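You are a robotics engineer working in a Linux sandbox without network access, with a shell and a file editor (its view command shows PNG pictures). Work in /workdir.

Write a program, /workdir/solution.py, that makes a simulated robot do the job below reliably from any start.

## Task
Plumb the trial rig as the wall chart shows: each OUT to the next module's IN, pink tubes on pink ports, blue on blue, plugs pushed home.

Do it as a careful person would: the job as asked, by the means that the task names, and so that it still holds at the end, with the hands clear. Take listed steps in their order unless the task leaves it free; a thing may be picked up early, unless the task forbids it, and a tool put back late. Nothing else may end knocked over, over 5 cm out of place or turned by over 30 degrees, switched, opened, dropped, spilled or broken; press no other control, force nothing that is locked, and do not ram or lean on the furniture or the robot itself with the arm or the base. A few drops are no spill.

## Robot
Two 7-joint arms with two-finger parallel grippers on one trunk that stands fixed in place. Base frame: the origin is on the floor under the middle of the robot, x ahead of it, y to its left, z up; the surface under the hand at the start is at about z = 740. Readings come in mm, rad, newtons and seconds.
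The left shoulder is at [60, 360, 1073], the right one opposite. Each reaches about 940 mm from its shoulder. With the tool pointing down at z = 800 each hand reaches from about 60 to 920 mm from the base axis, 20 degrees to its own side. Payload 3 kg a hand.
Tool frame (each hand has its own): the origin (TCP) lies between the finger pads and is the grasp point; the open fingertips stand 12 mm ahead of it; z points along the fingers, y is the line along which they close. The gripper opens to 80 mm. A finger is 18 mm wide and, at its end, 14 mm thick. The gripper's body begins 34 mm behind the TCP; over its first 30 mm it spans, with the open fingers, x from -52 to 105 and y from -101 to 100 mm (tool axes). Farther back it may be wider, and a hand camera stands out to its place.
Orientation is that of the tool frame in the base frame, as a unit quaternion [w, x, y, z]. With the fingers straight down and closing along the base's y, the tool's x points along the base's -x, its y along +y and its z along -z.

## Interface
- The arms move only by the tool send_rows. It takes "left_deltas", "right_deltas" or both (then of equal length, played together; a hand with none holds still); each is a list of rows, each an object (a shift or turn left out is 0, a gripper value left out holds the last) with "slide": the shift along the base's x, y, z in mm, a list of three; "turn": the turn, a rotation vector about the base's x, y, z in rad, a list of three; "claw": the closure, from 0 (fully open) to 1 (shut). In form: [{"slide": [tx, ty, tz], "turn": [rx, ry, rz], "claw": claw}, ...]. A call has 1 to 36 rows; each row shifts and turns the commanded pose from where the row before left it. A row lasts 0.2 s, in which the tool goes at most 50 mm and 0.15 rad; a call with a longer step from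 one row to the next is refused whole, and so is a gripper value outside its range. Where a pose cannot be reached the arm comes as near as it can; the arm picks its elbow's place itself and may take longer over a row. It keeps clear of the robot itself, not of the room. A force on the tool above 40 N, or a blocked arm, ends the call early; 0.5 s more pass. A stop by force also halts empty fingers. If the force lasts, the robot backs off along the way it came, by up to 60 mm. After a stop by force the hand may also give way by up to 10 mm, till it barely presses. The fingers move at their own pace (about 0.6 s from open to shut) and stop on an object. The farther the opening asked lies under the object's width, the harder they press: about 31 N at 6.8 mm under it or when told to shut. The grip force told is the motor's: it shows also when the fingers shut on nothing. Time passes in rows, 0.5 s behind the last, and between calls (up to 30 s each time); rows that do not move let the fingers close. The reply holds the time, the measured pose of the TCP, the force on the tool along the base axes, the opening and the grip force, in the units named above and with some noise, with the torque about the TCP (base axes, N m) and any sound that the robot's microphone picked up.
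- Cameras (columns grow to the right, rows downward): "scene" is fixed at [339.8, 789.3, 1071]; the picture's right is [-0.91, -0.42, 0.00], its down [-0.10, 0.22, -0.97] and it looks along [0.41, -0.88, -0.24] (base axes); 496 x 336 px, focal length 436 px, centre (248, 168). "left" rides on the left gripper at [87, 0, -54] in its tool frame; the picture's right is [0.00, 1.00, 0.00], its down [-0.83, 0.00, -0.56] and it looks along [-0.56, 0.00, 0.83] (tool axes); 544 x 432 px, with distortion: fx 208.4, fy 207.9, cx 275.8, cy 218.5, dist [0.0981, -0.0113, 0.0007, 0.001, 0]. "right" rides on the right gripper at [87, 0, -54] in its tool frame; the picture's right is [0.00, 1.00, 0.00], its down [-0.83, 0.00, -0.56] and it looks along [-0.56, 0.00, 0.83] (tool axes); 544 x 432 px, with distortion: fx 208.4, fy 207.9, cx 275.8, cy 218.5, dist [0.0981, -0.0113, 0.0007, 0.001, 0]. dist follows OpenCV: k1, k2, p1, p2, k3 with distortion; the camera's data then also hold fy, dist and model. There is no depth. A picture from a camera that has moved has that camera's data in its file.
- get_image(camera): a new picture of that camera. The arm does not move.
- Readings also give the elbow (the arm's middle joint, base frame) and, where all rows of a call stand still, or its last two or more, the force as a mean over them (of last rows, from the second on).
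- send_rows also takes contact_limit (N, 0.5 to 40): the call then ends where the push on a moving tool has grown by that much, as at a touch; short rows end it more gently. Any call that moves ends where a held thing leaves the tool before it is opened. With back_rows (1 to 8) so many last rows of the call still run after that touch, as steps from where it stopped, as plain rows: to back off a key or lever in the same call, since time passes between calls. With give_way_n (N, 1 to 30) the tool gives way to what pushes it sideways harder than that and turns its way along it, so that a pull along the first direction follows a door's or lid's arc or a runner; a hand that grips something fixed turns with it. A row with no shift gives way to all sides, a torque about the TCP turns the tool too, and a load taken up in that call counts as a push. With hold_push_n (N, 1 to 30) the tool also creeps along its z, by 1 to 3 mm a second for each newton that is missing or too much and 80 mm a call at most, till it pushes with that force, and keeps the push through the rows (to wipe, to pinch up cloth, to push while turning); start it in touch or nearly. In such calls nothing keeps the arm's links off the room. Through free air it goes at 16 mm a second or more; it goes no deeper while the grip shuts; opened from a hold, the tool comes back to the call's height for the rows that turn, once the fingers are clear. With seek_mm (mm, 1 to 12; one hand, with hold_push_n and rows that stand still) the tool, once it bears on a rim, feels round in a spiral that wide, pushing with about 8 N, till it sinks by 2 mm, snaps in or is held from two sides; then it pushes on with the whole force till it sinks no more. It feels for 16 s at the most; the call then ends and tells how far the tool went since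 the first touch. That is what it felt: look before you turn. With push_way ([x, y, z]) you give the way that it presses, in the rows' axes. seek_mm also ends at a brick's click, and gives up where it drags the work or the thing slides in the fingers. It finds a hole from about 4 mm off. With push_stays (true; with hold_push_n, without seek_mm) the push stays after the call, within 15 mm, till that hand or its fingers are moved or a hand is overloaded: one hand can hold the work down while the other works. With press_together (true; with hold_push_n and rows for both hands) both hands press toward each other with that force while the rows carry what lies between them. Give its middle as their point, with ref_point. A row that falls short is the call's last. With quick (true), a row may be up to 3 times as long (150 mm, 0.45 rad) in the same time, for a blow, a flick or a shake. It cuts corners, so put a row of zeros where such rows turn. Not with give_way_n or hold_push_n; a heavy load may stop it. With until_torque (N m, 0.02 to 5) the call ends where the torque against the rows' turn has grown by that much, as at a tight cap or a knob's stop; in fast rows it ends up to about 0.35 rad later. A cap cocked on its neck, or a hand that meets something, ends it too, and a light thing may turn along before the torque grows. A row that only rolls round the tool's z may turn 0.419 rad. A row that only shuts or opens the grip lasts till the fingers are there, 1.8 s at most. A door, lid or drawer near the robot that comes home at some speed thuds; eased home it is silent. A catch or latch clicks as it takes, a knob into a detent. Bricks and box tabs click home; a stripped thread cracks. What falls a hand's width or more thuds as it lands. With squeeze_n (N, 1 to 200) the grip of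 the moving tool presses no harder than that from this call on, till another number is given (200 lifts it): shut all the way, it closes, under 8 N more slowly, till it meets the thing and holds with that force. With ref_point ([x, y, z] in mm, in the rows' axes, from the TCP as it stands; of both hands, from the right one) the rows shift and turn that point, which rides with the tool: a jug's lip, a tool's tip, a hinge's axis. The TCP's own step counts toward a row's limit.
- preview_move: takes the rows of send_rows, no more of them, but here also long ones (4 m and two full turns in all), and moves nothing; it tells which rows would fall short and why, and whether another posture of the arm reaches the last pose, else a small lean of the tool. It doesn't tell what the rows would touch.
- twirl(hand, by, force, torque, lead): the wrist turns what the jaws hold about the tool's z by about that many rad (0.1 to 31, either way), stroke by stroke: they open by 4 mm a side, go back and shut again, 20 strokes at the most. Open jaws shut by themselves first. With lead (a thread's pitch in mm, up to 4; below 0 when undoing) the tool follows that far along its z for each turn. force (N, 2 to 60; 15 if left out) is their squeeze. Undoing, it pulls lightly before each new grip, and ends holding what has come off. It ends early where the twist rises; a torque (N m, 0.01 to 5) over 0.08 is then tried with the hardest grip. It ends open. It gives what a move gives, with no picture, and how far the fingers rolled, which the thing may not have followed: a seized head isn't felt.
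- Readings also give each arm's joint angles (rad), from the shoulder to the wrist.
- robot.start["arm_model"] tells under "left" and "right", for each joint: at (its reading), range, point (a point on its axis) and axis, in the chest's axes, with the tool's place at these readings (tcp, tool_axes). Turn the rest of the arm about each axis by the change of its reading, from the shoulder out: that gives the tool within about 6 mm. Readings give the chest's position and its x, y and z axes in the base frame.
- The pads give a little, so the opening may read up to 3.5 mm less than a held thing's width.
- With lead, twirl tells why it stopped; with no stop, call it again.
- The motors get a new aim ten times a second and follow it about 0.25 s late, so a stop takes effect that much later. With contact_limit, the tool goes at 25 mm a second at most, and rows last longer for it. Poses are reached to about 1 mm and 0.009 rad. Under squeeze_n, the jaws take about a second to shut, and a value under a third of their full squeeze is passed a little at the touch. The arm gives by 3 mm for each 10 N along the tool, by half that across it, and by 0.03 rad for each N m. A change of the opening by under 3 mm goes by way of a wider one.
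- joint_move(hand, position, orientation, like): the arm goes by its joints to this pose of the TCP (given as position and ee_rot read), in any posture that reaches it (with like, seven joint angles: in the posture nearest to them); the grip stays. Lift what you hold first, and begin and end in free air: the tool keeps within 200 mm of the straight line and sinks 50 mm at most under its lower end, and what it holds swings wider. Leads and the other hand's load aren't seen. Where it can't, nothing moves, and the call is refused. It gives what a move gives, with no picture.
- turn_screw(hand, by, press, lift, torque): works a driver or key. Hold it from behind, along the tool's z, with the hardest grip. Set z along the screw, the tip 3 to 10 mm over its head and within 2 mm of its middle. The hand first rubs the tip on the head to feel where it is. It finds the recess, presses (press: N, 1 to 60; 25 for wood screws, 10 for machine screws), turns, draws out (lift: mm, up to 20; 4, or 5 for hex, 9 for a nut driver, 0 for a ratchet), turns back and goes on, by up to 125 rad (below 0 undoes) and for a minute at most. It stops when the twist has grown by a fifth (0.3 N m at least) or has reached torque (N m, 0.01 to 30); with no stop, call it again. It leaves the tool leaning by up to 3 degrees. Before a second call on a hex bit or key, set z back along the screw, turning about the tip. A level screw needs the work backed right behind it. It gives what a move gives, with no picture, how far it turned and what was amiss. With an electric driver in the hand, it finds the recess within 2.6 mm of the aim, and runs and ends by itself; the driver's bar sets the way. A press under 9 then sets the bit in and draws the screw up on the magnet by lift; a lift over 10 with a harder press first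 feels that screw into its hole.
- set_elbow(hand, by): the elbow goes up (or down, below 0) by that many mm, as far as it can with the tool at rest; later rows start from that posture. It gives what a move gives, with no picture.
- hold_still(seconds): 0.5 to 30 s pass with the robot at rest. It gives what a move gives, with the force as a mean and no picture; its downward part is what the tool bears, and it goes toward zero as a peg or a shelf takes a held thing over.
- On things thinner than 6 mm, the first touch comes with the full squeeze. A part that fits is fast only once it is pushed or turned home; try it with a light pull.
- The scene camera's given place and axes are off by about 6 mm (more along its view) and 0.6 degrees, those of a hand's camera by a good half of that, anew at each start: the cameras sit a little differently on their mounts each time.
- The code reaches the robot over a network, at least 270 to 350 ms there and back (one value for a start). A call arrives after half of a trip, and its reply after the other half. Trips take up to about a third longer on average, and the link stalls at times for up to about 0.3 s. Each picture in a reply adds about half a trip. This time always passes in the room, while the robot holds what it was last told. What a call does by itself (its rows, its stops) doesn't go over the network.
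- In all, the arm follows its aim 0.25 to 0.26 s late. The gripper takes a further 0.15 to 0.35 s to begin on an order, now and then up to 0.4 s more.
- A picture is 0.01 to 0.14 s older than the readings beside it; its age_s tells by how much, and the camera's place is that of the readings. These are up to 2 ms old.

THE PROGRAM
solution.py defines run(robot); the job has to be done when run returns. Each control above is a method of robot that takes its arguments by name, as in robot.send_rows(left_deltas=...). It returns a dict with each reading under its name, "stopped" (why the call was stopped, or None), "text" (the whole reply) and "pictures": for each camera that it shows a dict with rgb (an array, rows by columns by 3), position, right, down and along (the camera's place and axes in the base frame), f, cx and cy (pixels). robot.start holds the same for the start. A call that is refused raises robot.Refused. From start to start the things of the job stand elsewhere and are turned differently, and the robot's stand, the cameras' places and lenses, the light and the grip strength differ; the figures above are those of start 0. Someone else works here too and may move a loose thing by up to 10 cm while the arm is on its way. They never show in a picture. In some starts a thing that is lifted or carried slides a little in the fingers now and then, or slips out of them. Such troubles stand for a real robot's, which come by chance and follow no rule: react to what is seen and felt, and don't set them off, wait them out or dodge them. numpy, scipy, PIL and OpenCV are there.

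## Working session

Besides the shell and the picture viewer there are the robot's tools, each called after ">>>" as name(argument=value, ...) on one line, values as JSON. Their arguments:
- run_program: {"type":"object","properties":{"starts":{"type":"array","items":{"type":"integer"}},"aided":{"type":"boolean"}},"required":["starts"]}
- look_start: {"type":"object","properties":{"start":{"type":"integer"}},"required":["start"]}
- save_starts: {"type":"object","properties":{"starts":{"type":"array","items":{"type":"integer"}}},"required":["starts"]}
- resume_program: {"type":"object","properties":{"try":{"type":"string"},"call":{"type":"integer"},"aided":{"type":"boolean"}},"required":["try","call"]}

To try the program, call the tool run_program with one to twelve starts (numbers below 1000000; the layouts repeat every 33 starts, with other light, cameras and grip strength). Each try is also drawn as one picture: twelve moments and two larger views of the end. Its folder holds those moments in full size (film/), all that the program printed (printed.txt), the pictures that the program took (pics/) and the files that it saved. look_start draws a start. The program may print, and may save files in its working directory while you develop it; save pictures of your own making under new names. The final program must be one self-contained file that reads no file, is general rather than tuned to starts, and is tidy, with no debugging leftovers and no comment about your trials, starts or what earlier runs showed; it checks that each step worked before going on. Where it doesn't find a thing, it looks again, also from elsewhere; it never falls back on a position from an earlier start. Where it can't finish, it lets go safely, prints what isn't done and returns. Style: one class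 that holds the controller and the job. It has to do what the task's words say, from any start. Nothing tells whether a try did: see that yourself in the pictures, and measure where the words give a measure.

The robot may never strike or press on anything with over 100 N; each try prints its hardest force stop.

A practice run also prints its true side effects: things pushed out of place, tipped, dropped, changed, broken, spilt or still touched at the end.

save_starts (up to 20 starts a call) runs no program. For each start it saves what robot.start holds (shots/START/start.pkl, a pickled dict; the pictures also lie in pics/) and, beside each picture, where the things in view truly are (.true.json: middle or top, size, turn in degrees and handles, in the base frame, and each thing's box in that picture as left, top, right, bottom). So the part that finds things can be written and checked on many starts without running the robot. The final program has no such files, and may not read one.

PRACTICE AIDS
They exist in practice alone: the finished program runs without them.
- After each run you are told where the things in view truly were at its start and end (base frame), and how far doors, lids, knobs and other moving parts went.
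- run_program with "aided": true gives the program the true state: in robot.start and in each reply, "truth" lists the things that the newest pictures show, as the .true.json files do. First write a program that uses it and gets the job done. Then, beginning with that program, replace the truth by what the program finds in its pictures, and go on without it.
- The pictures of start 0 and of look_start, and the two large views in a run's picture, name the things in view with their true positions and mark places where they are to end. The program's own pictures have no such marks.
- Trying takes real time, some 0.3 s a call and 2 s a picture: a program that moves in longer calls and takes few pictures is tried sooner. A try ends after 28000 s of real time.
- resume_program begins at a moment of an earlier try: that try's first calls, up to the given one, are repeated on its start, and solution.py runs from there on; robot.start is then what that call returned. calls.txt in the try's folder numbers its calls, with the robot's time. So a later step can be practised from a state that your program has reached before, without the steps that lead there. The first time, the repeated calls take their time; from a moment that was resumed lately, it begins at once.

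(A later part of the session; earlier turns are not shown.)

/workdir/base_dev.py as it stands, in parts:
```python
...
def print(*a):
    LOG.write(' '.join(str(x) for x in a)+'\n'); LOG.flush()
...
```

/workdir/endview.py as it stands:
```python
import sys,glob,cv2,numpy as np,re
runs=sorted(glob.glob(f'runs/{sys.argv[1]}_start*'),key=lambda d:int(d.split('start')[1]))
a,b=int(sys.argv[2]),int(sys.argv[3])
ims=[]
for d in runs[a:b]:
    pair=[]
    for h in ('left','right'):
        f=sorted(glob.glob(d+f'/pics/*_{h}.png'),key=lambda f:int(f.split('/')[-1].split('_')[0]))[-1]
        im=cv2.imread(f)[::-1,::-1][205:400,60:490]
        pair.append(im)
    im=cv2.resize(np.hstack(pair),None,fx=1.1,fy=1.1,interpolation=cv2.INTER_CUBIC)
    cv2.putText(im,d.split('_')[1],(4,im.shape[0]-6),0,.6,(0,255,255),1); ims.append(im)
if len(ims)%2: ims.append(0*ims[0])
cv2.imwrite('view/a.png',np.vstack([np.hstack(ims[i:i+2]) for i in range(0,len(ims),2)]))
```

View /workdir/view/a.png

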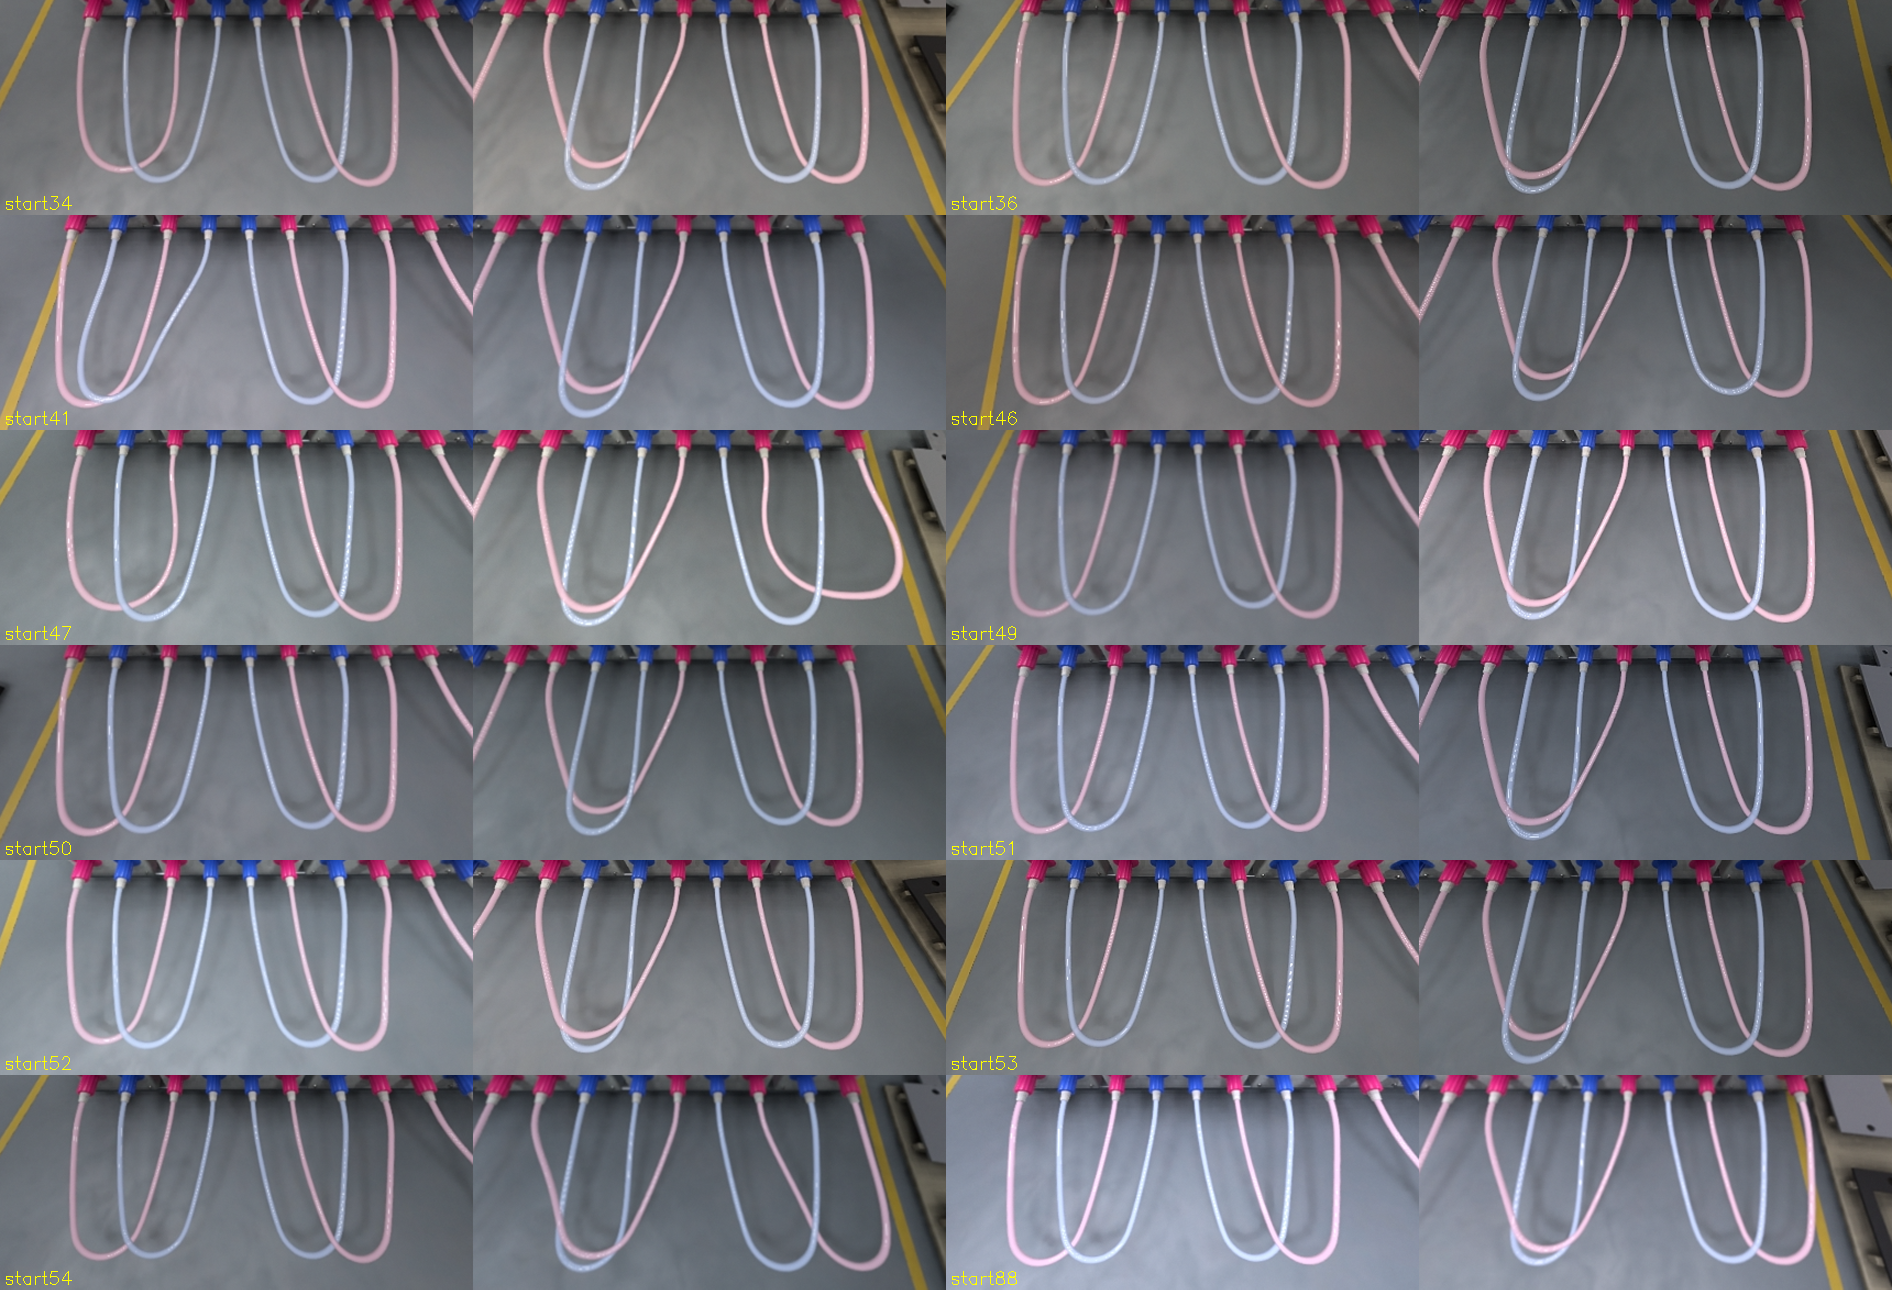

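>>> run_program(starts=[56,57,58,59,61,95,63,64,65,159,128,96])

```text
start 56: the program ran to its end; ended at 948 s after 450 calls; force stops 0; side effects: none; picture: runs/026_start56/film.png
truly, at the start (base frame, mm): pink jumper tube middle [538.0, 187.0, 743.0]; pink luer plug middle [609.0, 228.0, 746.0], turned -74.0 degrees; pink luer plug middle [620.0, 191.0, 746.0], turned -74.0 degrees; blue jumper tube middle [578.0, 134.0, 743.0]; blue luer plug middle [658.0, 145.0, 746.0], turned -96.0 degrees; blue luer plug middle [654.0, 106.0, 746.0], turned -96.0 degrees; pink jumper tube middle [576.0, 26.0, 743.0]; pink luer plug middle [644.0, 71.0, 746.0], turned -71.0 degrees; pink luer plug middle [657.0, 34.0, 746.0], turned -71.0 degrees; blue jumper tube middle [597.0, -44.0, 743.0]; blue luer plug middle [672.0, -11.0, 746.0], turned -79.0 degrees; blue luer plug middle [679.0, -49.0, 746.0], turned -79.0 degrees; pink jumper tube middle [571.0, -101.0, 743.0]; pink luer plug middle [651.0, -82.0, 746.0], turned -90.0 degrees; pink luer plug middle [651.0, -121.0, 746.0], turned -90.0 degrees; blue jumper tube middle [565.0, -159.0, 743.0]
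truly, at the end (base frame, mm): pink jumper tube middle [634.0, -294.0, 773.0]; pink luer plug middle [711.0, -331.0, 785.0], turned -90.0 degrees; blue jumper tube middle [631.0, 152.0, 774.0]; blue luer plug middle [708.0, 191.0, 785.0], turned -89.0 degrees; blue luer plug middle [708.0, 113.0, 785.0], turned -90.0 degrees; pink jumper tube middle [631.0, 187.0, 773.0]; pink luer plug middle [708.0, 225.0, 785.0], turned -89.0 degrees; pink luer plug middle [708.0, 148.0, 785.0], turned -90.0 degrees; blue jumper tube middle [632.0, 39.0, 773.0]; blue luer plug middle [709.0, 78.0, 785.0], turned -89.0 degrees; blue luer plug middle [709.0, 0.0, 785.0], turned -90.0 degrees; pink jumper tube middle [632.0, 4.0, 774.0]; pink luer plug middle [709.0, 42.0, 785.0], turned -89.0 degrees; pink luer plug middle [709.0, -35.0, 785.0], turned -90.0 degrees; blue jumper tube middle [632.0, -127.0, 775.0]; blue luer plug middle [710.0, -105.0, 785.0], turned -90.0 degrees
All plugs are home.

start 57: the program ran to its end; ended at 936 s after 450 calls; force stops 0; side effects: none; picture: runs/026_start57/film.png
truly, at the start (base frame, mm): pink jumper tube middle [656.0, 183.0, 743.0]; pink luer plug middle [735.0, 201.0, 746.0], turned -91.0 degrees; pink luer plug middle [735.0, 163.0, 746.0], turned -91.0 degrees; blue jumper tube middle [579.0, 129.0, 743.0]; blue luer plug middle [658.0, 131.0, 746.0], turned -103.0 degrees; blue luer plug middle [657.0, 108.0, 746.0], turned -92.0 degrees; pink jumper tube middle [642.0, 78.0, 743.0]; pink luer plug middle [724.0, 85.0, 746.0], turned -99.0 degrees; pink luer plug middle [718.0, 46.0, 746.0], turned -99.0 degrees; blue jumper tube middle [582.0, 2.0, 743.0]; blue luer plug middle [664.0, 6.0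, 746.0], turned -101.0 degrees; blue luer plug middle [656.0, -32.0, 746.0], turned -101.0 degrees; pink jumper tube middle [624.0, -81.0, 743.0]; pink luer plug middle [705.0, -77.0, 746.0], turned -101.0 degrees; pink luer plug middle [698.0, -115.0, 746.0], turned -101.0 degrees; blue jumper tube middle [580.0, -206.0, 743.0]
truly, at the end (base frame, mm): pink jumper tube middle [688.0, 199.0, 773.0]; pink luer plug middle [762.0, 243.0, 785.0], turned -85.0 degrees; pink luer plug middle [768.0, 165.0, 785.0], turned -86.0 degrees; blue jumper tube middle [700.0, 52.0, 773.0]; blue luer plug middle [774.0, 95.0, 785.0], turned -85.0 degrees; blue luer plug middle [780.0, 18.0, 785.0], turned -86.0 degrees; pink jumper tube middle [716.0, -113.0, 773.0]; pink luer plug middle [785.0, -52.0, 785.0], turned -85.0 degrees; pink luer plug middle [794.0, -165.0, 785.0], turned -86.0 degrees; blue jumper tube middle [691.0, 164.0, 774.0]; blue luer plug middle [765.0, 208.0, 785.0], turned -85.0 degrees; blue luer plug middle [771.0, 131.0, 785.0], turned -86.0 degrees; pink jumper tube middle [702.0, 17.0, 773.0]; pink luer plug middle [776.0, 61.0, 785.0], turned -85.0 degrees; pink luer plug middle [783.0, -17.0, 785.0], turned -86.0 degrees; blue jumper tube middle [711.0, -113.0, 775.0]
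All plugs are home.

start 58: the program ran to its end; ended at 1139 s after 555 calls; force stops 0; side effects: none; picture: runs/026_start58/film.png
truly, at the start (base frame, mm): pink jumper tube middle [608.0, 280.0, 743.0]; pink luer plug middle [689.0, 276.0, 746.0], turned -107.0 degrees; pink luer plug middle [678.0, 239.0, 746.0], turned -107.0 degrees; blue jumper tube middle [614.0, 109.0, 743.0]; blue luer plug middle [678.0, 149.0, 746.0], turned -58.0 degrees; blue luer plug middle [698.0, 116.0, 746.0], turned -58.0 degrees; pink jumper tube middle [558.0, 65.0, 744.0]; pink luer plug middle [640.0, 71.0, 746.0], turned -99.0 degrees; pink luer plug middle [633.0, 33.0, 747.0], turned -99.0 degrees; blue jumper tube middle [626.0, 32.0, 743.0]; blue luer plug middle [696.0, 74.0, 746.0], turned -73.0 degrees; blue luer plug middle [708.0, 37.0, 746.0], turned -73.0 degrees; pink jumper tube middle [558.0, -133.0, 743.0]; pink luer plug middle [628.0, -91.0, 746.0], turned -73.0 degrees; pink luer plug middle [639.0, -129.0, 746.0], turned -73.0 degrees; blue jumper tube middle [621.0, -160.0, 743.0]
truly, at the end (base frame, mm): pink jumper tube middle [734.0, 204.0, 773.0]; pink luer plug middle [815.0, 233.0, 785.0], turned -96.0 degrees; pink luer plug middle [806.0, 156.0, 785.0], turned -97.0 degrees; blue jumper tube middle [732.0, 181.0, 775.0]; blue luer plug middle [811.0, 198.0, 785.0], turned -95.0 degrees; blue luer plug middle [802.0, 121.0, 785.0], turned -97.0 degrees; pink jumper tube middle [713.0, 23.0, 774.0]; pink luer plug middle [794.0, 52.0, 785.0], turned -96.0 degrees; pink luer plug middle [785.0, -26.0, 785.0], turned -97.0 degrees; blue jumper tube middle [718.0, 57.0, 770.0]; blue luer plug middle [798.0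, 86.0, 785.0], turned -96.0 degrees; blue luer plug middle [789.0, 9.0, 785.0], turned -97.0 degrees; pink jumper tube middle [701.0, -107.0, 771.0]; pink luer plug middle [781.0, -61.0, 785.0], turned -96.0 degrees; pink luer plug middle [768.0, -173.0, 785.0], turned -97.0 degrees; blue jumper tube middle [697.0, -113.0, 772.0]
Ports 6 and 8: the jumper slipped in the fingers.
Ports 9 and 12: the jumper slipped in the fingers.
All plugs are home.

start 59: the program ran to its end; ended at 883 s after 431 calls; force stops 1, the hardest at 40 N; side effects: none; picture: runs/026_start59/film.png
truly, at the start (base frame, mm): pink jumper tube middle [574.0, 263.0, 743.0]; pink luer plug middle [654.0, 281.0, 746.0], turned -92.0 degrees; pink luer plug middle [653.0, 242.0, 746.0], turned -91.0 degrees; blue jumper tube middle [613.0, 189.0, 743.0]; blue luer plug middle [694.0, 191.0, 746.0], turned -102.0 degrees; blue luer plug middle [686.0, 153.0, 746.0], turned -102.0 degrees; pink jumper tube middle [645.0, 111.0, 743.0]; pink luer plug middle [726.0, 117.0, 746.0], turned -99.0 degrees; pink luer plug middle [720.0, 79.0, 746.0], turned -99.0 degrees; blue jumper tube middle [616.0, 35.0, 743.0]; blue luer plug middle [697.0, 35.0, 746.0], turned -104.0 degrees; blue luer plug middle [688.0, -3.0, 746.0], turned -103.0 degrees; pink jumper tube middle [648.0, -50.0, 743.0]; pink luer plug middle [728.0, -37.0, 746.0], turned -94.0 degrees; pink luer plug middle [725.0, -76.0, 746.0], turned -94.0 degrees; blue jumper tube middle [640.0, -135.0, 743.0]
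truly, at the end (base frame, mm): pink jumper tube middle [693.0, 261.0, 770.0]; pink luer plug middle [768.0, 301.0, 785.0], turned -88.0 degrees; pink luer plug middle [770.0, 224.0, 785.0], turned -89.0 degrees; blue jumper tube middle [695.0, 114.0, 773.0]; blue luer plug middle [772.0, 153.0, 785.0], turned -88.0 degrees; blue luer plug middle [774.0, 76.0, 785.0], turned -89.0 degrees; pink jumper tube middle [702.0, -52.0, 773.0]; pink luer plug middle [775.0, 6.0, 785.0], turned -88.0 degrees; pink luer plug middle [778.0, -107.0, 785.0], turned -89.0 degrees; blue jumper tube middle [693.0, 227.0, 773.0]; blue luer plug middle [769.0, 266.0, 785.0], turned -88.0 degrees; blue luer plug middle [771.0, 189.0, 785.0], turned -89.0 degrees; pink jumper tube middle [696.0, 78.0, 774.0]; pink luer plug middle [772.0, 118.0, 785.0], turned -88.0 degrees; pink luer plug middle [774.0, 41.0, 785.0], turned -89.0 degrees; blue jumper tube middle [698.0, -52.0, 774.0]
All plugs are home.

start 61: the program ran to its end; ended at 976 s after 473 calls; force stops 1, the hardest at 40 N; side effects: none; picture: runs/026_start61/film.png
truly, at the start (base frame, mm): pink jumper tube middle [630.0, 204.0, 743.0]; pink luer plug middle [711.0, 216.0, 746.0], turned -96.0 degrees; pink luer plug middle [707.0, 177.0, 746.0], turned -96.0 degrees; blue jumper tube middle [587.0, 90.0, 743.0]; blue luer plug middle [669.0, 86.0, 746.0], turned -107.0 degrees; blue luer plug middle [657.0, 48.0, 746.0], turned -107.0 degrees; pink jumper tube middle [649.0, 2.0, 743.0]; pink luer plug middle [728.0, 22.0, 746.0], turned -90.0 degrees; pink luer plug middle [728.0, -17.0, 746.0], turned -90.0 degrees; blue jumper tube middle [641.0, -80.0, 743.0]; blue luer plug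 middle [718.0, -53.0, 746.0], turned -85.0 degrees; blue luer plug middle [722.0, -92.0, 746.0], turned -85.0 degrees; pink jumper tube middle [627.0, -175.0, 743.0]; pink luer plug middle [698.0, -134.0, 746.0], turned -74.0 degrees; pink luer plug middle [709.0, -172.0, 746.0], turned -74.0 degrees; blue jumper tube middle [626.0, -230.0, 743.0]
truly, at the end (base frame, mm): pink jumper tube middle [685.0, -319.0, 774.0]; pink luer plug middle [757.0, -365.0, 785.0], turned -97.0 degrees; blue jumper tube middle [731.0, 124.0, 774.0]; blue luer plug middle [812.0, 153.0, 785.0], turned -95.0 degrees; blue luer plug middle [804.0, 76.0, 785.0], turned -97.0 degrees; pink jumper tube middle [735.0, 158.0, 773.0]; pink luer plug middle [816.0, 188.0, 785.0], turned -96.0 degrees; pink luer plug middle [808.0, 111.0, 785.0], turned -96.0 degrees; blue jumper tube middle [720.0, 11.0, 773.0]; blue luer plug middle [800.0, 41.0, 785.0], turned -96.0 degrees; blue luer plug middle [792.0, -36.0, 785.0], turned -96.0 degrees; pink jumper tube middle [716.0, -24.0, 774.0]; pink luer plug middle [797.0, 6.0, 785.0], turned -95.0 degrees; pink luer plug middle [788.0, -71.0, 785.0], turned -97.0 degrees; blue jumper tube middle [702.0, -153.0, 772.0]; blue luer plug middle [781.0, -141.0, 785.0], turned -96.0 degrees
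Ports 10 and 11: the jumper slipped in the fingers.
Ports 10 and 11: the jumper slipped in the fingers.
All plugs are home.

start 95: the program ran to its end; ended at 1013 s after 490 calls; force stops 0; side effects: none; picture: runs/026_start95/film.png
truly, at the start (base frame, mm): pink jumper tube middle [552.0, 269.0, 743.0]; pink luer plug middle [627.0, 237.0, 746.0], turned -127.0 degrees; pink luer plug middle [603.0, 206.0, 746.0], turned -127.0 degrees; blue jumper tube middle [628.0, 173.0, 743.0]; blue luer plug middle [711.0, 181.0, 746.0], turned -103.0 degrees; blue luer plug middle [702.0, 143.0, 746.0], turned -103.0 degrees; pink jumper tube middle [597.0, 102.0, 743.0]; pink luer plug middle [676.0, 79.0, 746.0], turned -120.0 degrees; pink luer plug middle [656.0, 45.0, 746.0], turned -120.0 degrees; blue jumper tube middle [644.0, 1.0, 743.0]; blue luer plug middle [716.0, 39.0, 746.0], turned -76.0 degrees; blue luer plug middle [726.0, 1.0, 746.0], turned -76.0 degrees; pink jumper tube middle [618.0, -81.0, 743.0]; pink luer plug middle [692.0, -46.0, 746.0], turned -78.0 degrees; pink luer plug middle [700.0, -84.0, 746.0], turned -78.0 degrees; blue jumper tube middle [556.0, -161.0, 743.0]
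truly, at the end (base frame, mm): pink jumper tube middle [680.0, -47.0, 774.0]; pink luer plug middle [757.0, -8.0, 785.0], turned -89.0 degrees; pink luer plug middle [758.0, -86.0, 785.0], turned -90.0 degrees; blue jumper tube middle [680.0, -16.0, 772.0]; blue luer plug middle [756.0, 27.0, 785.0], turned -88.0 degrees; blue luer plug middle [758.0, -51.0, 785.0], turned -90.0 degrees; pink jumper tube middle [678.0, 136.0, 773.0]; pink luer plug middle [755.0, 175.0, 785.0], turned -88.0 degrees; pink luer plug middle [756.0, 97.0, 785.0], turned -90.0 degrees; blue jumper tube middle [678.0, 101.0, 774.0]; blue luer plug middle [755.0, 140.0, 785.0], turned -89.0 degrees; blue luer plug middle [756.0, 62.0, 785.0], turned -90.0 degrees; pink jumper tube middle [685.0, -177.0, 774.0]; pink luer plug middle [758.0, -121.0, 785.0], turned -89.0 degrees; blue jumper tube middle [683.0, -309.0, 772.0]; blue luer plug middle [761.0, -347.0, 785.0], turned -89.0 degrees
All plugs are home.

start 63: the program ran to its end; ended at 1118 s after 542 calls; force stops 0; side effects: none; picture: runs/026_start63/film.png
truly, at the start (base frame, mm): pink jumper tube middle [602.0, 308.0, 743.0]; pink luer plug middle [675.0, 345.0, 746.0], turned -77.0 degrees; pink luer plug middle [683.0, 307.0, 746.0], turned -77.0 degrees; blue jumper tube middle [508.0, 167.0, 744.0]; blue luer plug middle [586.0, 193.0, 746.0], turned -85.0 degrees; blue luer plug middle [589.0, 154.0, 747.0], turned -85.0 degrees; pink jumper tube middle [586.0, 156.0, 743.0]; pink luer plug middle [664.0, 175.0, 746.0], turned -107.0 degrees; pink luer plug middle [653.0, 137.0, 746.0], turned -107.0 degrees; blue jumper tube middle [569.0, 68.0, 745.0]; blue luer plug middle [644.0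, 98.0, 746.0], turned -84.0 degrees; blue luer plug middle [651.0, 63.0, 747.0], turned -80.0 degrees; pink jumper tube middle [576.0, 33.0, 743.0]; pink luer plug middle [657.0, 21.0, 746.0], turned -113.0 degrees; pink luer plug middle [642.0, -15.0, 746.0], turned -113.0 degrees; blue jumper tube middle [600.0, -69.0, 743.0]
truly, at the end (base frame, mm): pink jumper tube middle [696.0, 294.0, 773.0]; pink luer plug middle [777.0, 323.0, 785.0], turned -96.0 degrees; pink luer plug middle [769.0, 246.0, 785.0], turned -97.0 degrees; blue jumper tube middle [660.0, -17.0, 774.0]; blue luer plug middle [740.0, -6.0, 785.0], turned -97.0 degrees; blue luer plug middle [735.0, -48.0, 785.0], turned -96.0 degrees; pink jumper tube middle [647.0, -200.0, 775.0]; pink luer plug middle [724.0, -153.0, 785.0], turned -96.0 degrees; pink luer plug middle [715.0, -230.0, 785.0], turned -97.0 degrees; blue jumper tube middle [680.0, 147.0, 773.0]; blue luer plug middle [761.0, 176.0, 785.0], turned -96.0 degrees; blue luer plug middle [752.0, 99.0, 785.0], turned -97.0 degrees; pink jumper tube middle [676.0, 112.0, 774.0]; pink luer plug middle [757.0, 141.0, 785.0], turned -96.0 degrees; pink luer plug middle [748.0, 64.0, 785.0], turned -97.0 degrees; blue jumper tube middle [692.0, 259.0, 773.0]
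Ports 16 and 14: the jumper's other plug lies badly.
Ports 16 and 14: the jumper's other plug lies badly.
All plugs are home.

start 64: the program ran to its end; ended at 994 s after 492 calls; force stops 0; side effects: none; picture: runs/026_start64/film.png
truly, at the start (base frame, mm): pink jumper tube middle [706.0, 272.0, 743.0]; pink luer plug middle [784.0, 296.0, 746.0], turned -87.0 degrees; pink luer plug middle [786.0, 257.0, 746.0], turned -87.0 degrees; blue jumper tube middle [533.0, 117.0, 743.0]; blue luer plug middle [614.0, 130.0, 746.0], turned -95.0 degrees; blue luer plug middle [611.0, 91.0, 746.0], turned -95.0 degrees; pink jumper tube middle [631.0, 88.0, 743.0]; pink luer plug middle [709.0, 113.0, 746.0], turned -86.0 degrees; pink luer plug middle [712.0, 74.0, 746.0], turned -86.0 degrees; blue jumper tube middle [610.0, 13.0, 743.0]; blue luer plug middle [691.0, 5.0, 746.0], turned -109.0 degrees; blue luer plug middle [678.0, -32.0, 746.0], turned -109.0 degrees; pink jumper tube middle [619.0, -89.0, 743.0]; pink luer plug middle [700.0, -78.0, 746.0], turned -96.0 degrees; pink luer plug middle [696.0, -117.0, 746.0], turned -96.0 degrees; blue jumper tube middle [545.0, -170.0, 743.0]
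truly, at the end (base frame, mm): pink jumper tube middle [703.0, 174.0, 773.0]; pink luer plug middle [782.0, 207.0, 785.0], turned -93.0 degrees; pink luer plug middle [777.0, 130.0, 785.0], turned -94.0 degrees; blue jumper tube middle [693.0, 26.0, 773.0]; blue luer plug middle [773.0, 59.0, 785.0], turned -93.0 degrees; blue luer plug middle [768.0, -18.0, 785.0], turned -94.0 degrees; pink jumper tube middle [672.0, -305.0, 772.0]; pink luer plug middle [751.0, -271.0, 785.0], turned -93.0 degrees; pink luer plug middle [746.0, -348.0, 784.0], turned -94.0 degrees; blue jumper tube middle [700.0, 139.0, 773.0]; blue luer plug middle [780.0, 172.0, 785.0], turned -93.0 degrees; blue luer plug middle [775.0, 95.0, 785.0], turned -94.0 degrees; pink jumper tube middle [691.0, -9.0, 774.0]; pink luer plug middle [770.0, 24.0, 785.0], turned -93.0 degrees; pink luer plug middle [765.0, -53.0, 785.0], turned -94.0 degrees; blue jumper tube middle [682.0, -138.0, 770.0]
Ports 9 and 12: the jumper slipped in the fingers.
All plugs are home.

start 65: the program ran to its end; ended at 1052 s after 511 calls; force stops 0; side effects: none; picture: runs/026_start65/film.png
truly, at the start (base frame, mm): pink jumper tube middle [603.0, 169.0, 743.0]; pink luer plug middle [663.0, 223.0, 746.0], turned -62.0 degrees; pink luer plug middle [682.0, 189.0, 746.0], turned -62.0 degrees; blue jumper tube middle [626.0, 115.0, 743.0]; blue luer plug middle [702.0, 143.0, 746.0], turned -84.0 degrees; blue luer plug middle [706.0, 104.0, 746.0], turned -84.0 degrees; pink jumper tube middle [563.0, 75.0, 744.0]; pink luer plug middle [646.0, 70.0, 746.0], turned -106.0 degrees; pink luer plug middle [632.0, 33.0, 747.0], turned -106.0 degrees; blue jumper tube middle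 [630.0, 29.0, 743.0]; blue luer plug middle [711.0, 15.0, 746.0], turned -114.0 degrees; blue luer plug middle [695.0, -21.0, 746.0], turned -113.0 degrees; pink jumper tube middle [590.0, -97.0, 743.0]; pink luer plug middle [668.0, -74.0, 746.0], turned -87.0 degrees; pink luer plug middle [670.0, -113.0, 746.0], turned -87.0 degrees; blue jumper tube middle [558.0, -194.0, 745.0]
truly, at the end (base frame, mm): pink jumper tube middle [750.0, -303.0, 774.0]; pink luer plug middle [820.0, -251.0, 785.0], turned -80.0 degrees; pink luer plug middle [832.0, -328.0, 785.0], turned -81.0 degrees; blue jumper tube middle [696.0, 25.0, 773.0]; blue luer plug middle [766.0, 75.0, 785.0], turned -80.0 degrees; blue luer plug middle [778.0, -2.0, 785.0], turned -81.0 degrees; pink jumper tube middle [672.0, 171.0, 773.0]; pink luer plug middle [742.0, 221.0, 785.0], turned -80.0 degrees; pink luer plug middle [754.0, 144.0, 785.0], turned -81.0 degrees; blue jumper tube middle [677.0, 136.0, 773.0]; blue luer plug middle [747.0, 187.0, 785.0], turned -80.0 degrees; blue luer plug middle [760.0, 110.0, 785.0], turned -81.0 degrees; pink jumper tube middle [702.0, -10.0, 773.0]; pink luer plug middle [772.0, 41.0, 785.0], turned -80.0 degrees; pink luer plug middle [784.0, -36.0, 785.0], turned -81.0 degrees; blue jumper tube middle [722.0, -138.0, 772.0]
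All plugs are home.

start 159: the program ran to its end; ended at 1014 s after 490 calls; force stops 0; side effects: none; picture: runs/026_start159/film.png
truly, at the start (base frame, mm): pink jumper tube middle [653.0, 325.0, 743.0]; pink luer plug middle [729.0, 355.0, 746.0], turned -82.0 degrees; pink luer plug middle [735.0, 316.0, 746.0], turned -82.0 degrees; blue jumper tube middle [555.0, 174.0, 743.0]; blue luer plug middle [635.0, 190.0, 746.0], turned -93.0 degrees; blue luer plug middle [633.0, 152.0, 746.0], turned -92.0 degrees; pink jumper tube middle [673.0, 156.0, 743.0]; pink luer plug middle [747.0, 187.0, 746.0], turned -74.0 degrees; pink luer plug middle [757.0, 150.0, 746.0], turned -74.0 degrees; blue jumper tube middle [612.0, 116.0, 743.0]; blue luer plug middle [693.0, 92.0, 746.0], turned -129.0 degrees; blue luer plug middle [668.0, 62.0, 746.0], turned -129.0 degrees; pink jumper tube middle [642.0, 15.0, 743.0]; pink luer plug middle [721.0, 33.0, 746.0], turned -91.0 degrees; pink luer plug middle [721.0, -6.0, 746.0], turned -91.0 degrees; blue jumper tube middle [626.0, -45.0, 743.0]
truly, at the end (base frame, mm): pink jumper tube middle [705.0, 269.0, 773.0]; pink luer plug middle [782.0, 307.0, 785.0], turned -89.0 degrees; pink luer plug middle [783.0, 229.0, 785.0], turned -90.0 degrees; blue jumper tube middle [705.0, 233.0, 773.0]; blue luer plug middle [782.0, 272.0, 785.0], turned -89.0 degrees; blue luer plug middle [783.0, 194.0, 785.0], turned -90.0 degrees; pink jumper tube middle [708.0, -206.0, 773.0]; pink luer plug middle [784.0, -172.0, 785.0], turned -89.0 degrees; pink luer plug middle [785.0, -250.0, 785.0], turned -90.0 degrees; blue jumper tube middle [707.0, -55.0, 775.0]; blue luer plug middle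 [784.0, -24.0, 785.0], turned -90.0 degrees; blue luer plug middle [784.0, -67.0, 785.0], turned -90.0 degrees; pink jumper tube middle [706.0, 86.0, 774.0]; pink luer plug middle [783.0, 124.0, 785.0], turned -89.0 degrees; pink luer plug middle [783.0, 46.0, 785.0], turned -90.0 degrees; blue jumper tube middle [706.0, 121.0, 773.0]
All plugs are home.

start 128: the program ran to its end; ended at 1076 s after 512 calls; force stops 1, the hardest at 40 N; side effects: none; picture: runs/026_start128/film.png
truly, at the start (base frame, mm): pink jumper tube middle [552.0, 269.0, 743.0]; pink luer plug middle [627.0, 237.0, 746.0], turned -127.0 degrees; pink luer plug middle [603.0, 206.0, 746.0], turned -127.0 degrees; blue jumper tube middle [628.0, 173.0, 743.0]; blue luer plug middle [711.0, 181.0, 746.0], turned -103.0 degrees; blue luer plug middle [702.0, 143.0, 746.0], turned -103.0 degrees; pink jumper tube middle [597.0, 102.0, 743.0]; pink luer plug middle [676.0, 79.0, 746.0], turned -120.0 degrees; pink luer plug middle [656.0, 45.0, 746.0], turned -120.0 degrees; blue jumper tube middle [644.0, 1.0, 743.0]; blue luer plug middle [716.0, 39.0, 746.0], turned -76.0 degrees; blue luer plug middle [726.0, 1.0, 746.0], turned -76.0 degrees; pink jumper tube middle [618.0, -81.0, 743.0]; pink luer plug middle [692.0, -46.0, 746.0], turned -78.0 degrees; pink luer plug middle [700.0, -84.0, 746.0], turned -78.0 degrees; blue jumper tube middle [556.0, -161.0, 743.0]
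truly, at the end (base frame, mm): pink jumper tube middle [680.0, -47.0, 774.0]; pink luer plug middle [757.0, -8.0, 785.0], turned -89.0 degrees; pink luer plug middle [758.0, -86.0, 785.0], turned -90.0 degrees; blue jumper tube middle [680.0, -17.0, 772.0]; blue luer plug middle [757.0, 27.0, 785.0], turned -89.0 degrees; blue luer plug middle [758.0, -51.0, 785.0], turned -90.0 degrees; pink jumper tube middle [678.0, 136.0, 773.0]; pink luer plug middle [755.0, 175.0, 785.0], turned -89.0 degrees; pink luer plug middle [755.0, 98.0, 785.0], turned -90.0 degrees; blue jumper tube middle [678.0, 101.0, 774.0]; blue luer plug middle [755.0, 140.0, 785.0], turned -89.0 degrees; blue luer plug middle [756.0, 62.0, 785.0], turned -90.0 degrees; pink jumper tube middle [684.0, -177.0, 775.0]; pink luer plug middle [758.0, -121.0, 785.0], turned -89.0 degrees; blue jumper tube middle [682.0, -177.0, 771.0]; blue luer plug middle [759.0, -156.0, 785.0], turned -89.0 degrees
Ports 5 and 7: the jumper slipped in the fingers.
All plugs are home.

start 96: the program ran to its end; ended at 1071 s after 510 calls; force stops 0; side effects: none; picture: runs/026_start96/film.png
truly, at the start (base frame, mm): pink jumper tube middle [602.0, 308.0, 743.0]; pink luer plug middle [675.0, 344.0, 746.0], turned -77.0 degrees; pink luer plug middle [684.0, 306.0, 746.0], turned -77.0 degrees; blue jumper tube middle [508.0, 167.0, 744.0]; blue luer plug middle [586.0, 193.0, 746.0], turned -85.0 degrees; blue luer plug middle [589.0, 154.0, 747.0], turned -85.0 degrees; pink jumper tube middle [586.0, 156.0, 743.0]; pink luer plug middle [664.0, 174.0, 746.0], turned -107.0 degrees; pink luer plug middle [653.0, 137.0, 746.0], turned -107.0 degrees; blue jumper tube middle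 [569.0, 68.0, 745.0]; blue luer plug middle [644.0, 97.0, 746.0], turned -84.0 degrees; blue luer plug middle [651.0, 63.0, 747.0], turned -80.0 degrees; pink jumper tube middle [576.0, 33.0, 743.0]; pink luer plug middle [657.0, 21.0, 746.0], turned -113.0 degrees; pink luer plug middle [642.0, -15.0, 746.0], turned -113.0 degrees; blue jumper tube middle [600.0, -69.0, 743.0]
truly, at the end (base frame, mm): pink jumper tube middle [697.0, 294.0, 773.0]; pink luer plug middle [778.0, 323.0, 785.0], turned -96.0 degrees; pink luer plug middle [769.0, 246.0, 785.0], turned -97.0 degrees; blue jumper tube middle [660.0, -18.0, 774.0]; blue luer plug middle [740.0, -6.0, 785.0], turned -97.0 degrees; blue luer plug middle [735.0, -49.0, 785.0], turned -96.0 degrees; pink jumper tube middle [647.0, -201.0, 775.0]; pink luer plug middle [723.0, -153.0, 785.0], turned -96.0 degrees; pink luer plug middle [715.0, -230.0, 785.0], turned -97.0 degrees; blue jumper tube middle [681.0, 147.0, 770.0]; blue luer plug middle [761.0, 176.0, 785.0], turned -96.0 degrees; blue luer plug middle [752.0, 99.0, 785.0], turned -97.0 degrees; pink jumper tube middle [676.0, 112.0, 774.0]; pink luer plug middle [757.0, 141.0, 785.0], turned -96.0 degrees; pink luer plug middle [748.0, 64.0, 785.0], turned -97.0 degrees; blue jumper tube middle [693.0, 259.0, 774.0]
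All plugs are home.
```

```bash
cd /workdir; cmp solution.py final_v1.py && cmp solution.py runs/026_start56/solution.py && echo same; echo slips $(cat runs/02[456]_*/printed.txt | grep -c slipped) in $(grep -l slipped runs/02[456]_*/printed.txt | wc -l); echo badly in $(grep -l badly runs/02[456]_*/printed.txt | wc -l); cat runs/02[456]_*/printed.txt | sed 's/Ports [0-9]* and [0-9]*: //' | sort | uniq -c; python3 endview.py 026 0 12
```

```text
same
slips 12 in 9
badly in 2
     36 All plugs are home.
     12 the jumper slipped in the fingers.
      6 the jumper's other plug lies badly.
```

View /workdir/view/a.png

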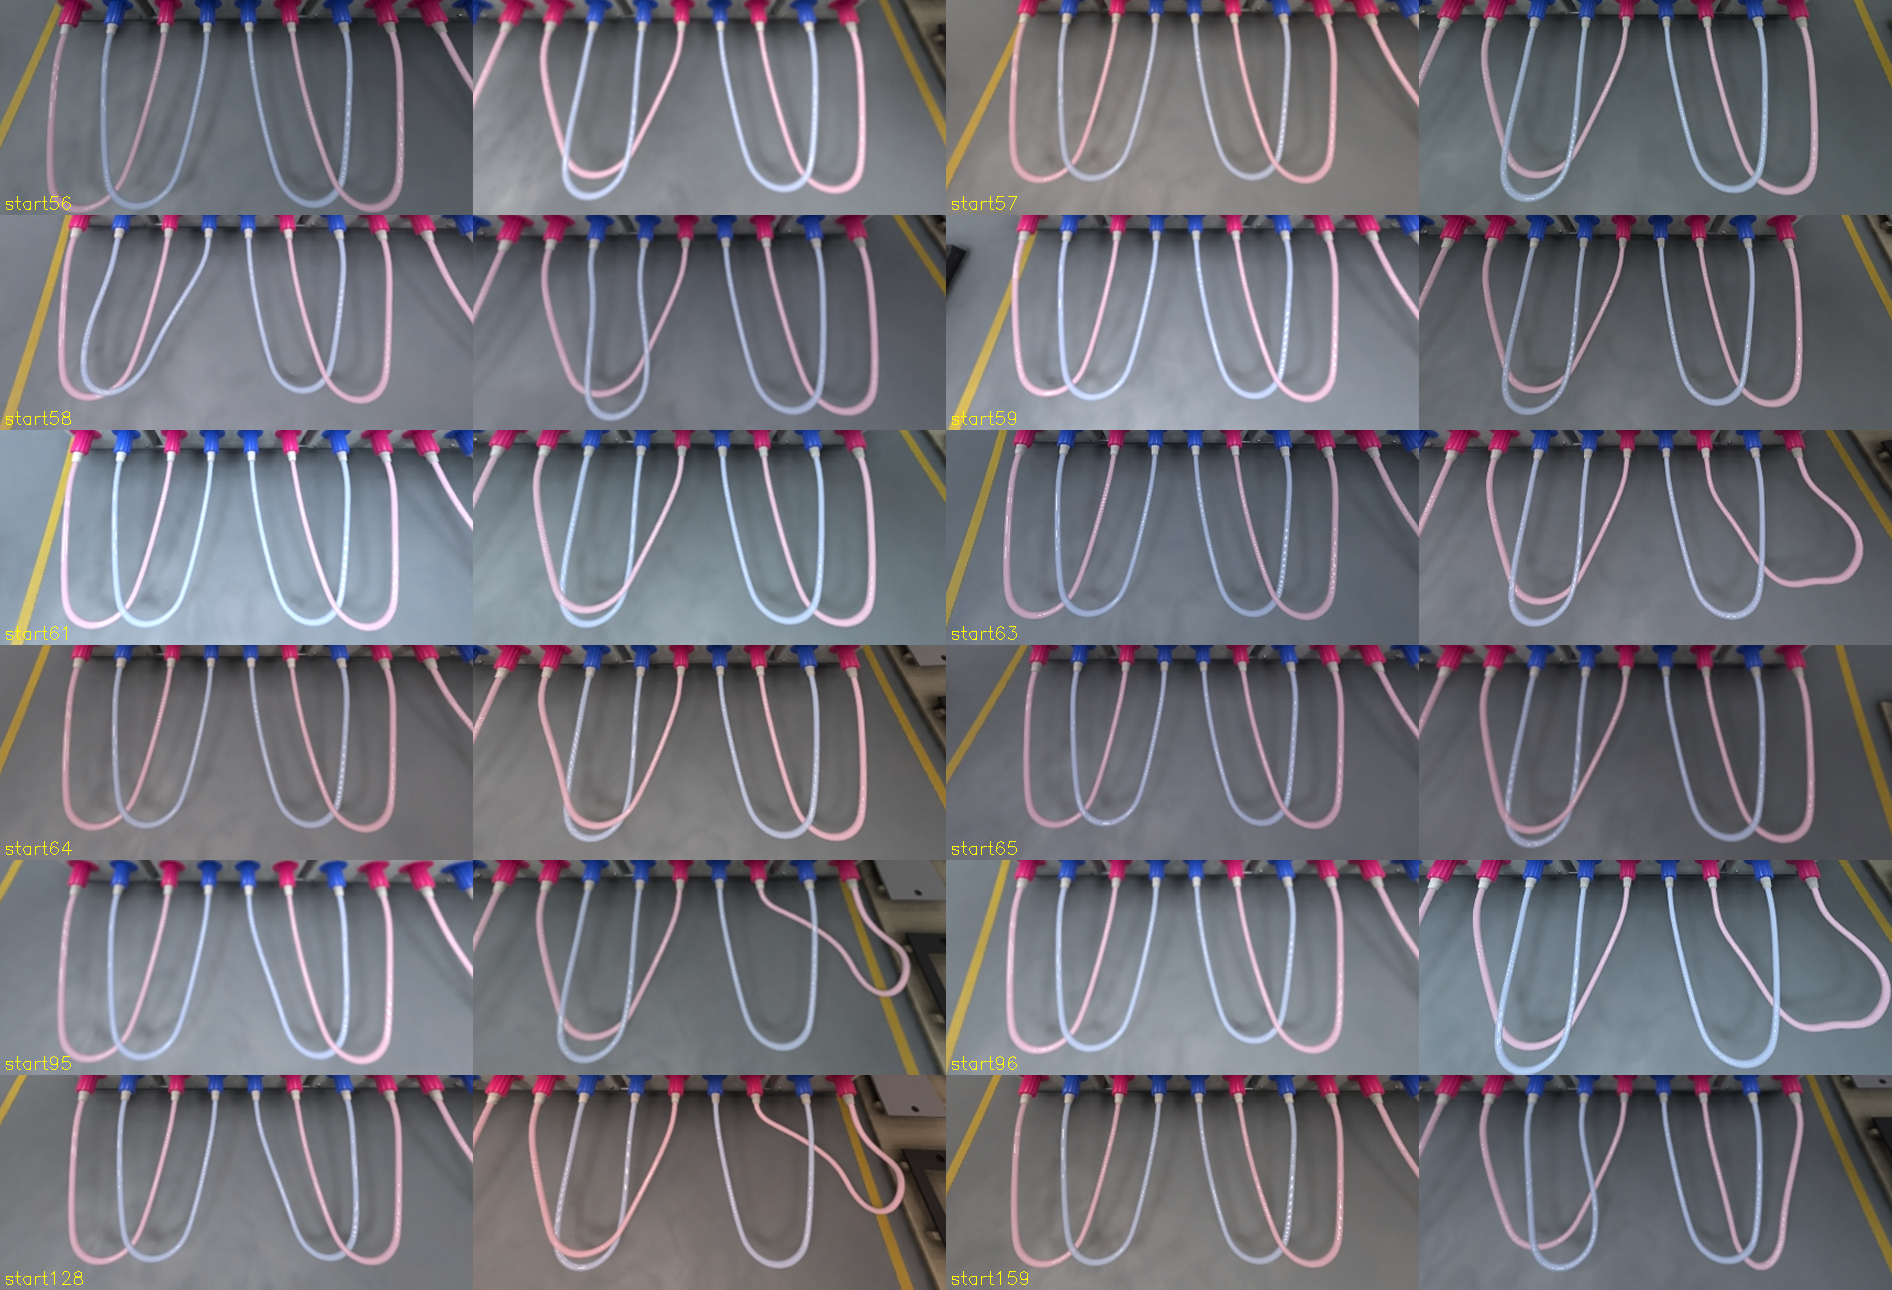

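```bash
cd /workdir && cmp solution.py final_v1.py && echo identical && python3 -c "import ast;ast.parse(open('solution.py').read());print('parses')" && wc -l solution.py && grep -nE "truth|open\(|imread|pickle|imwrite" solution.py | head
```

```text
identical
parses
1034 solution.py
```

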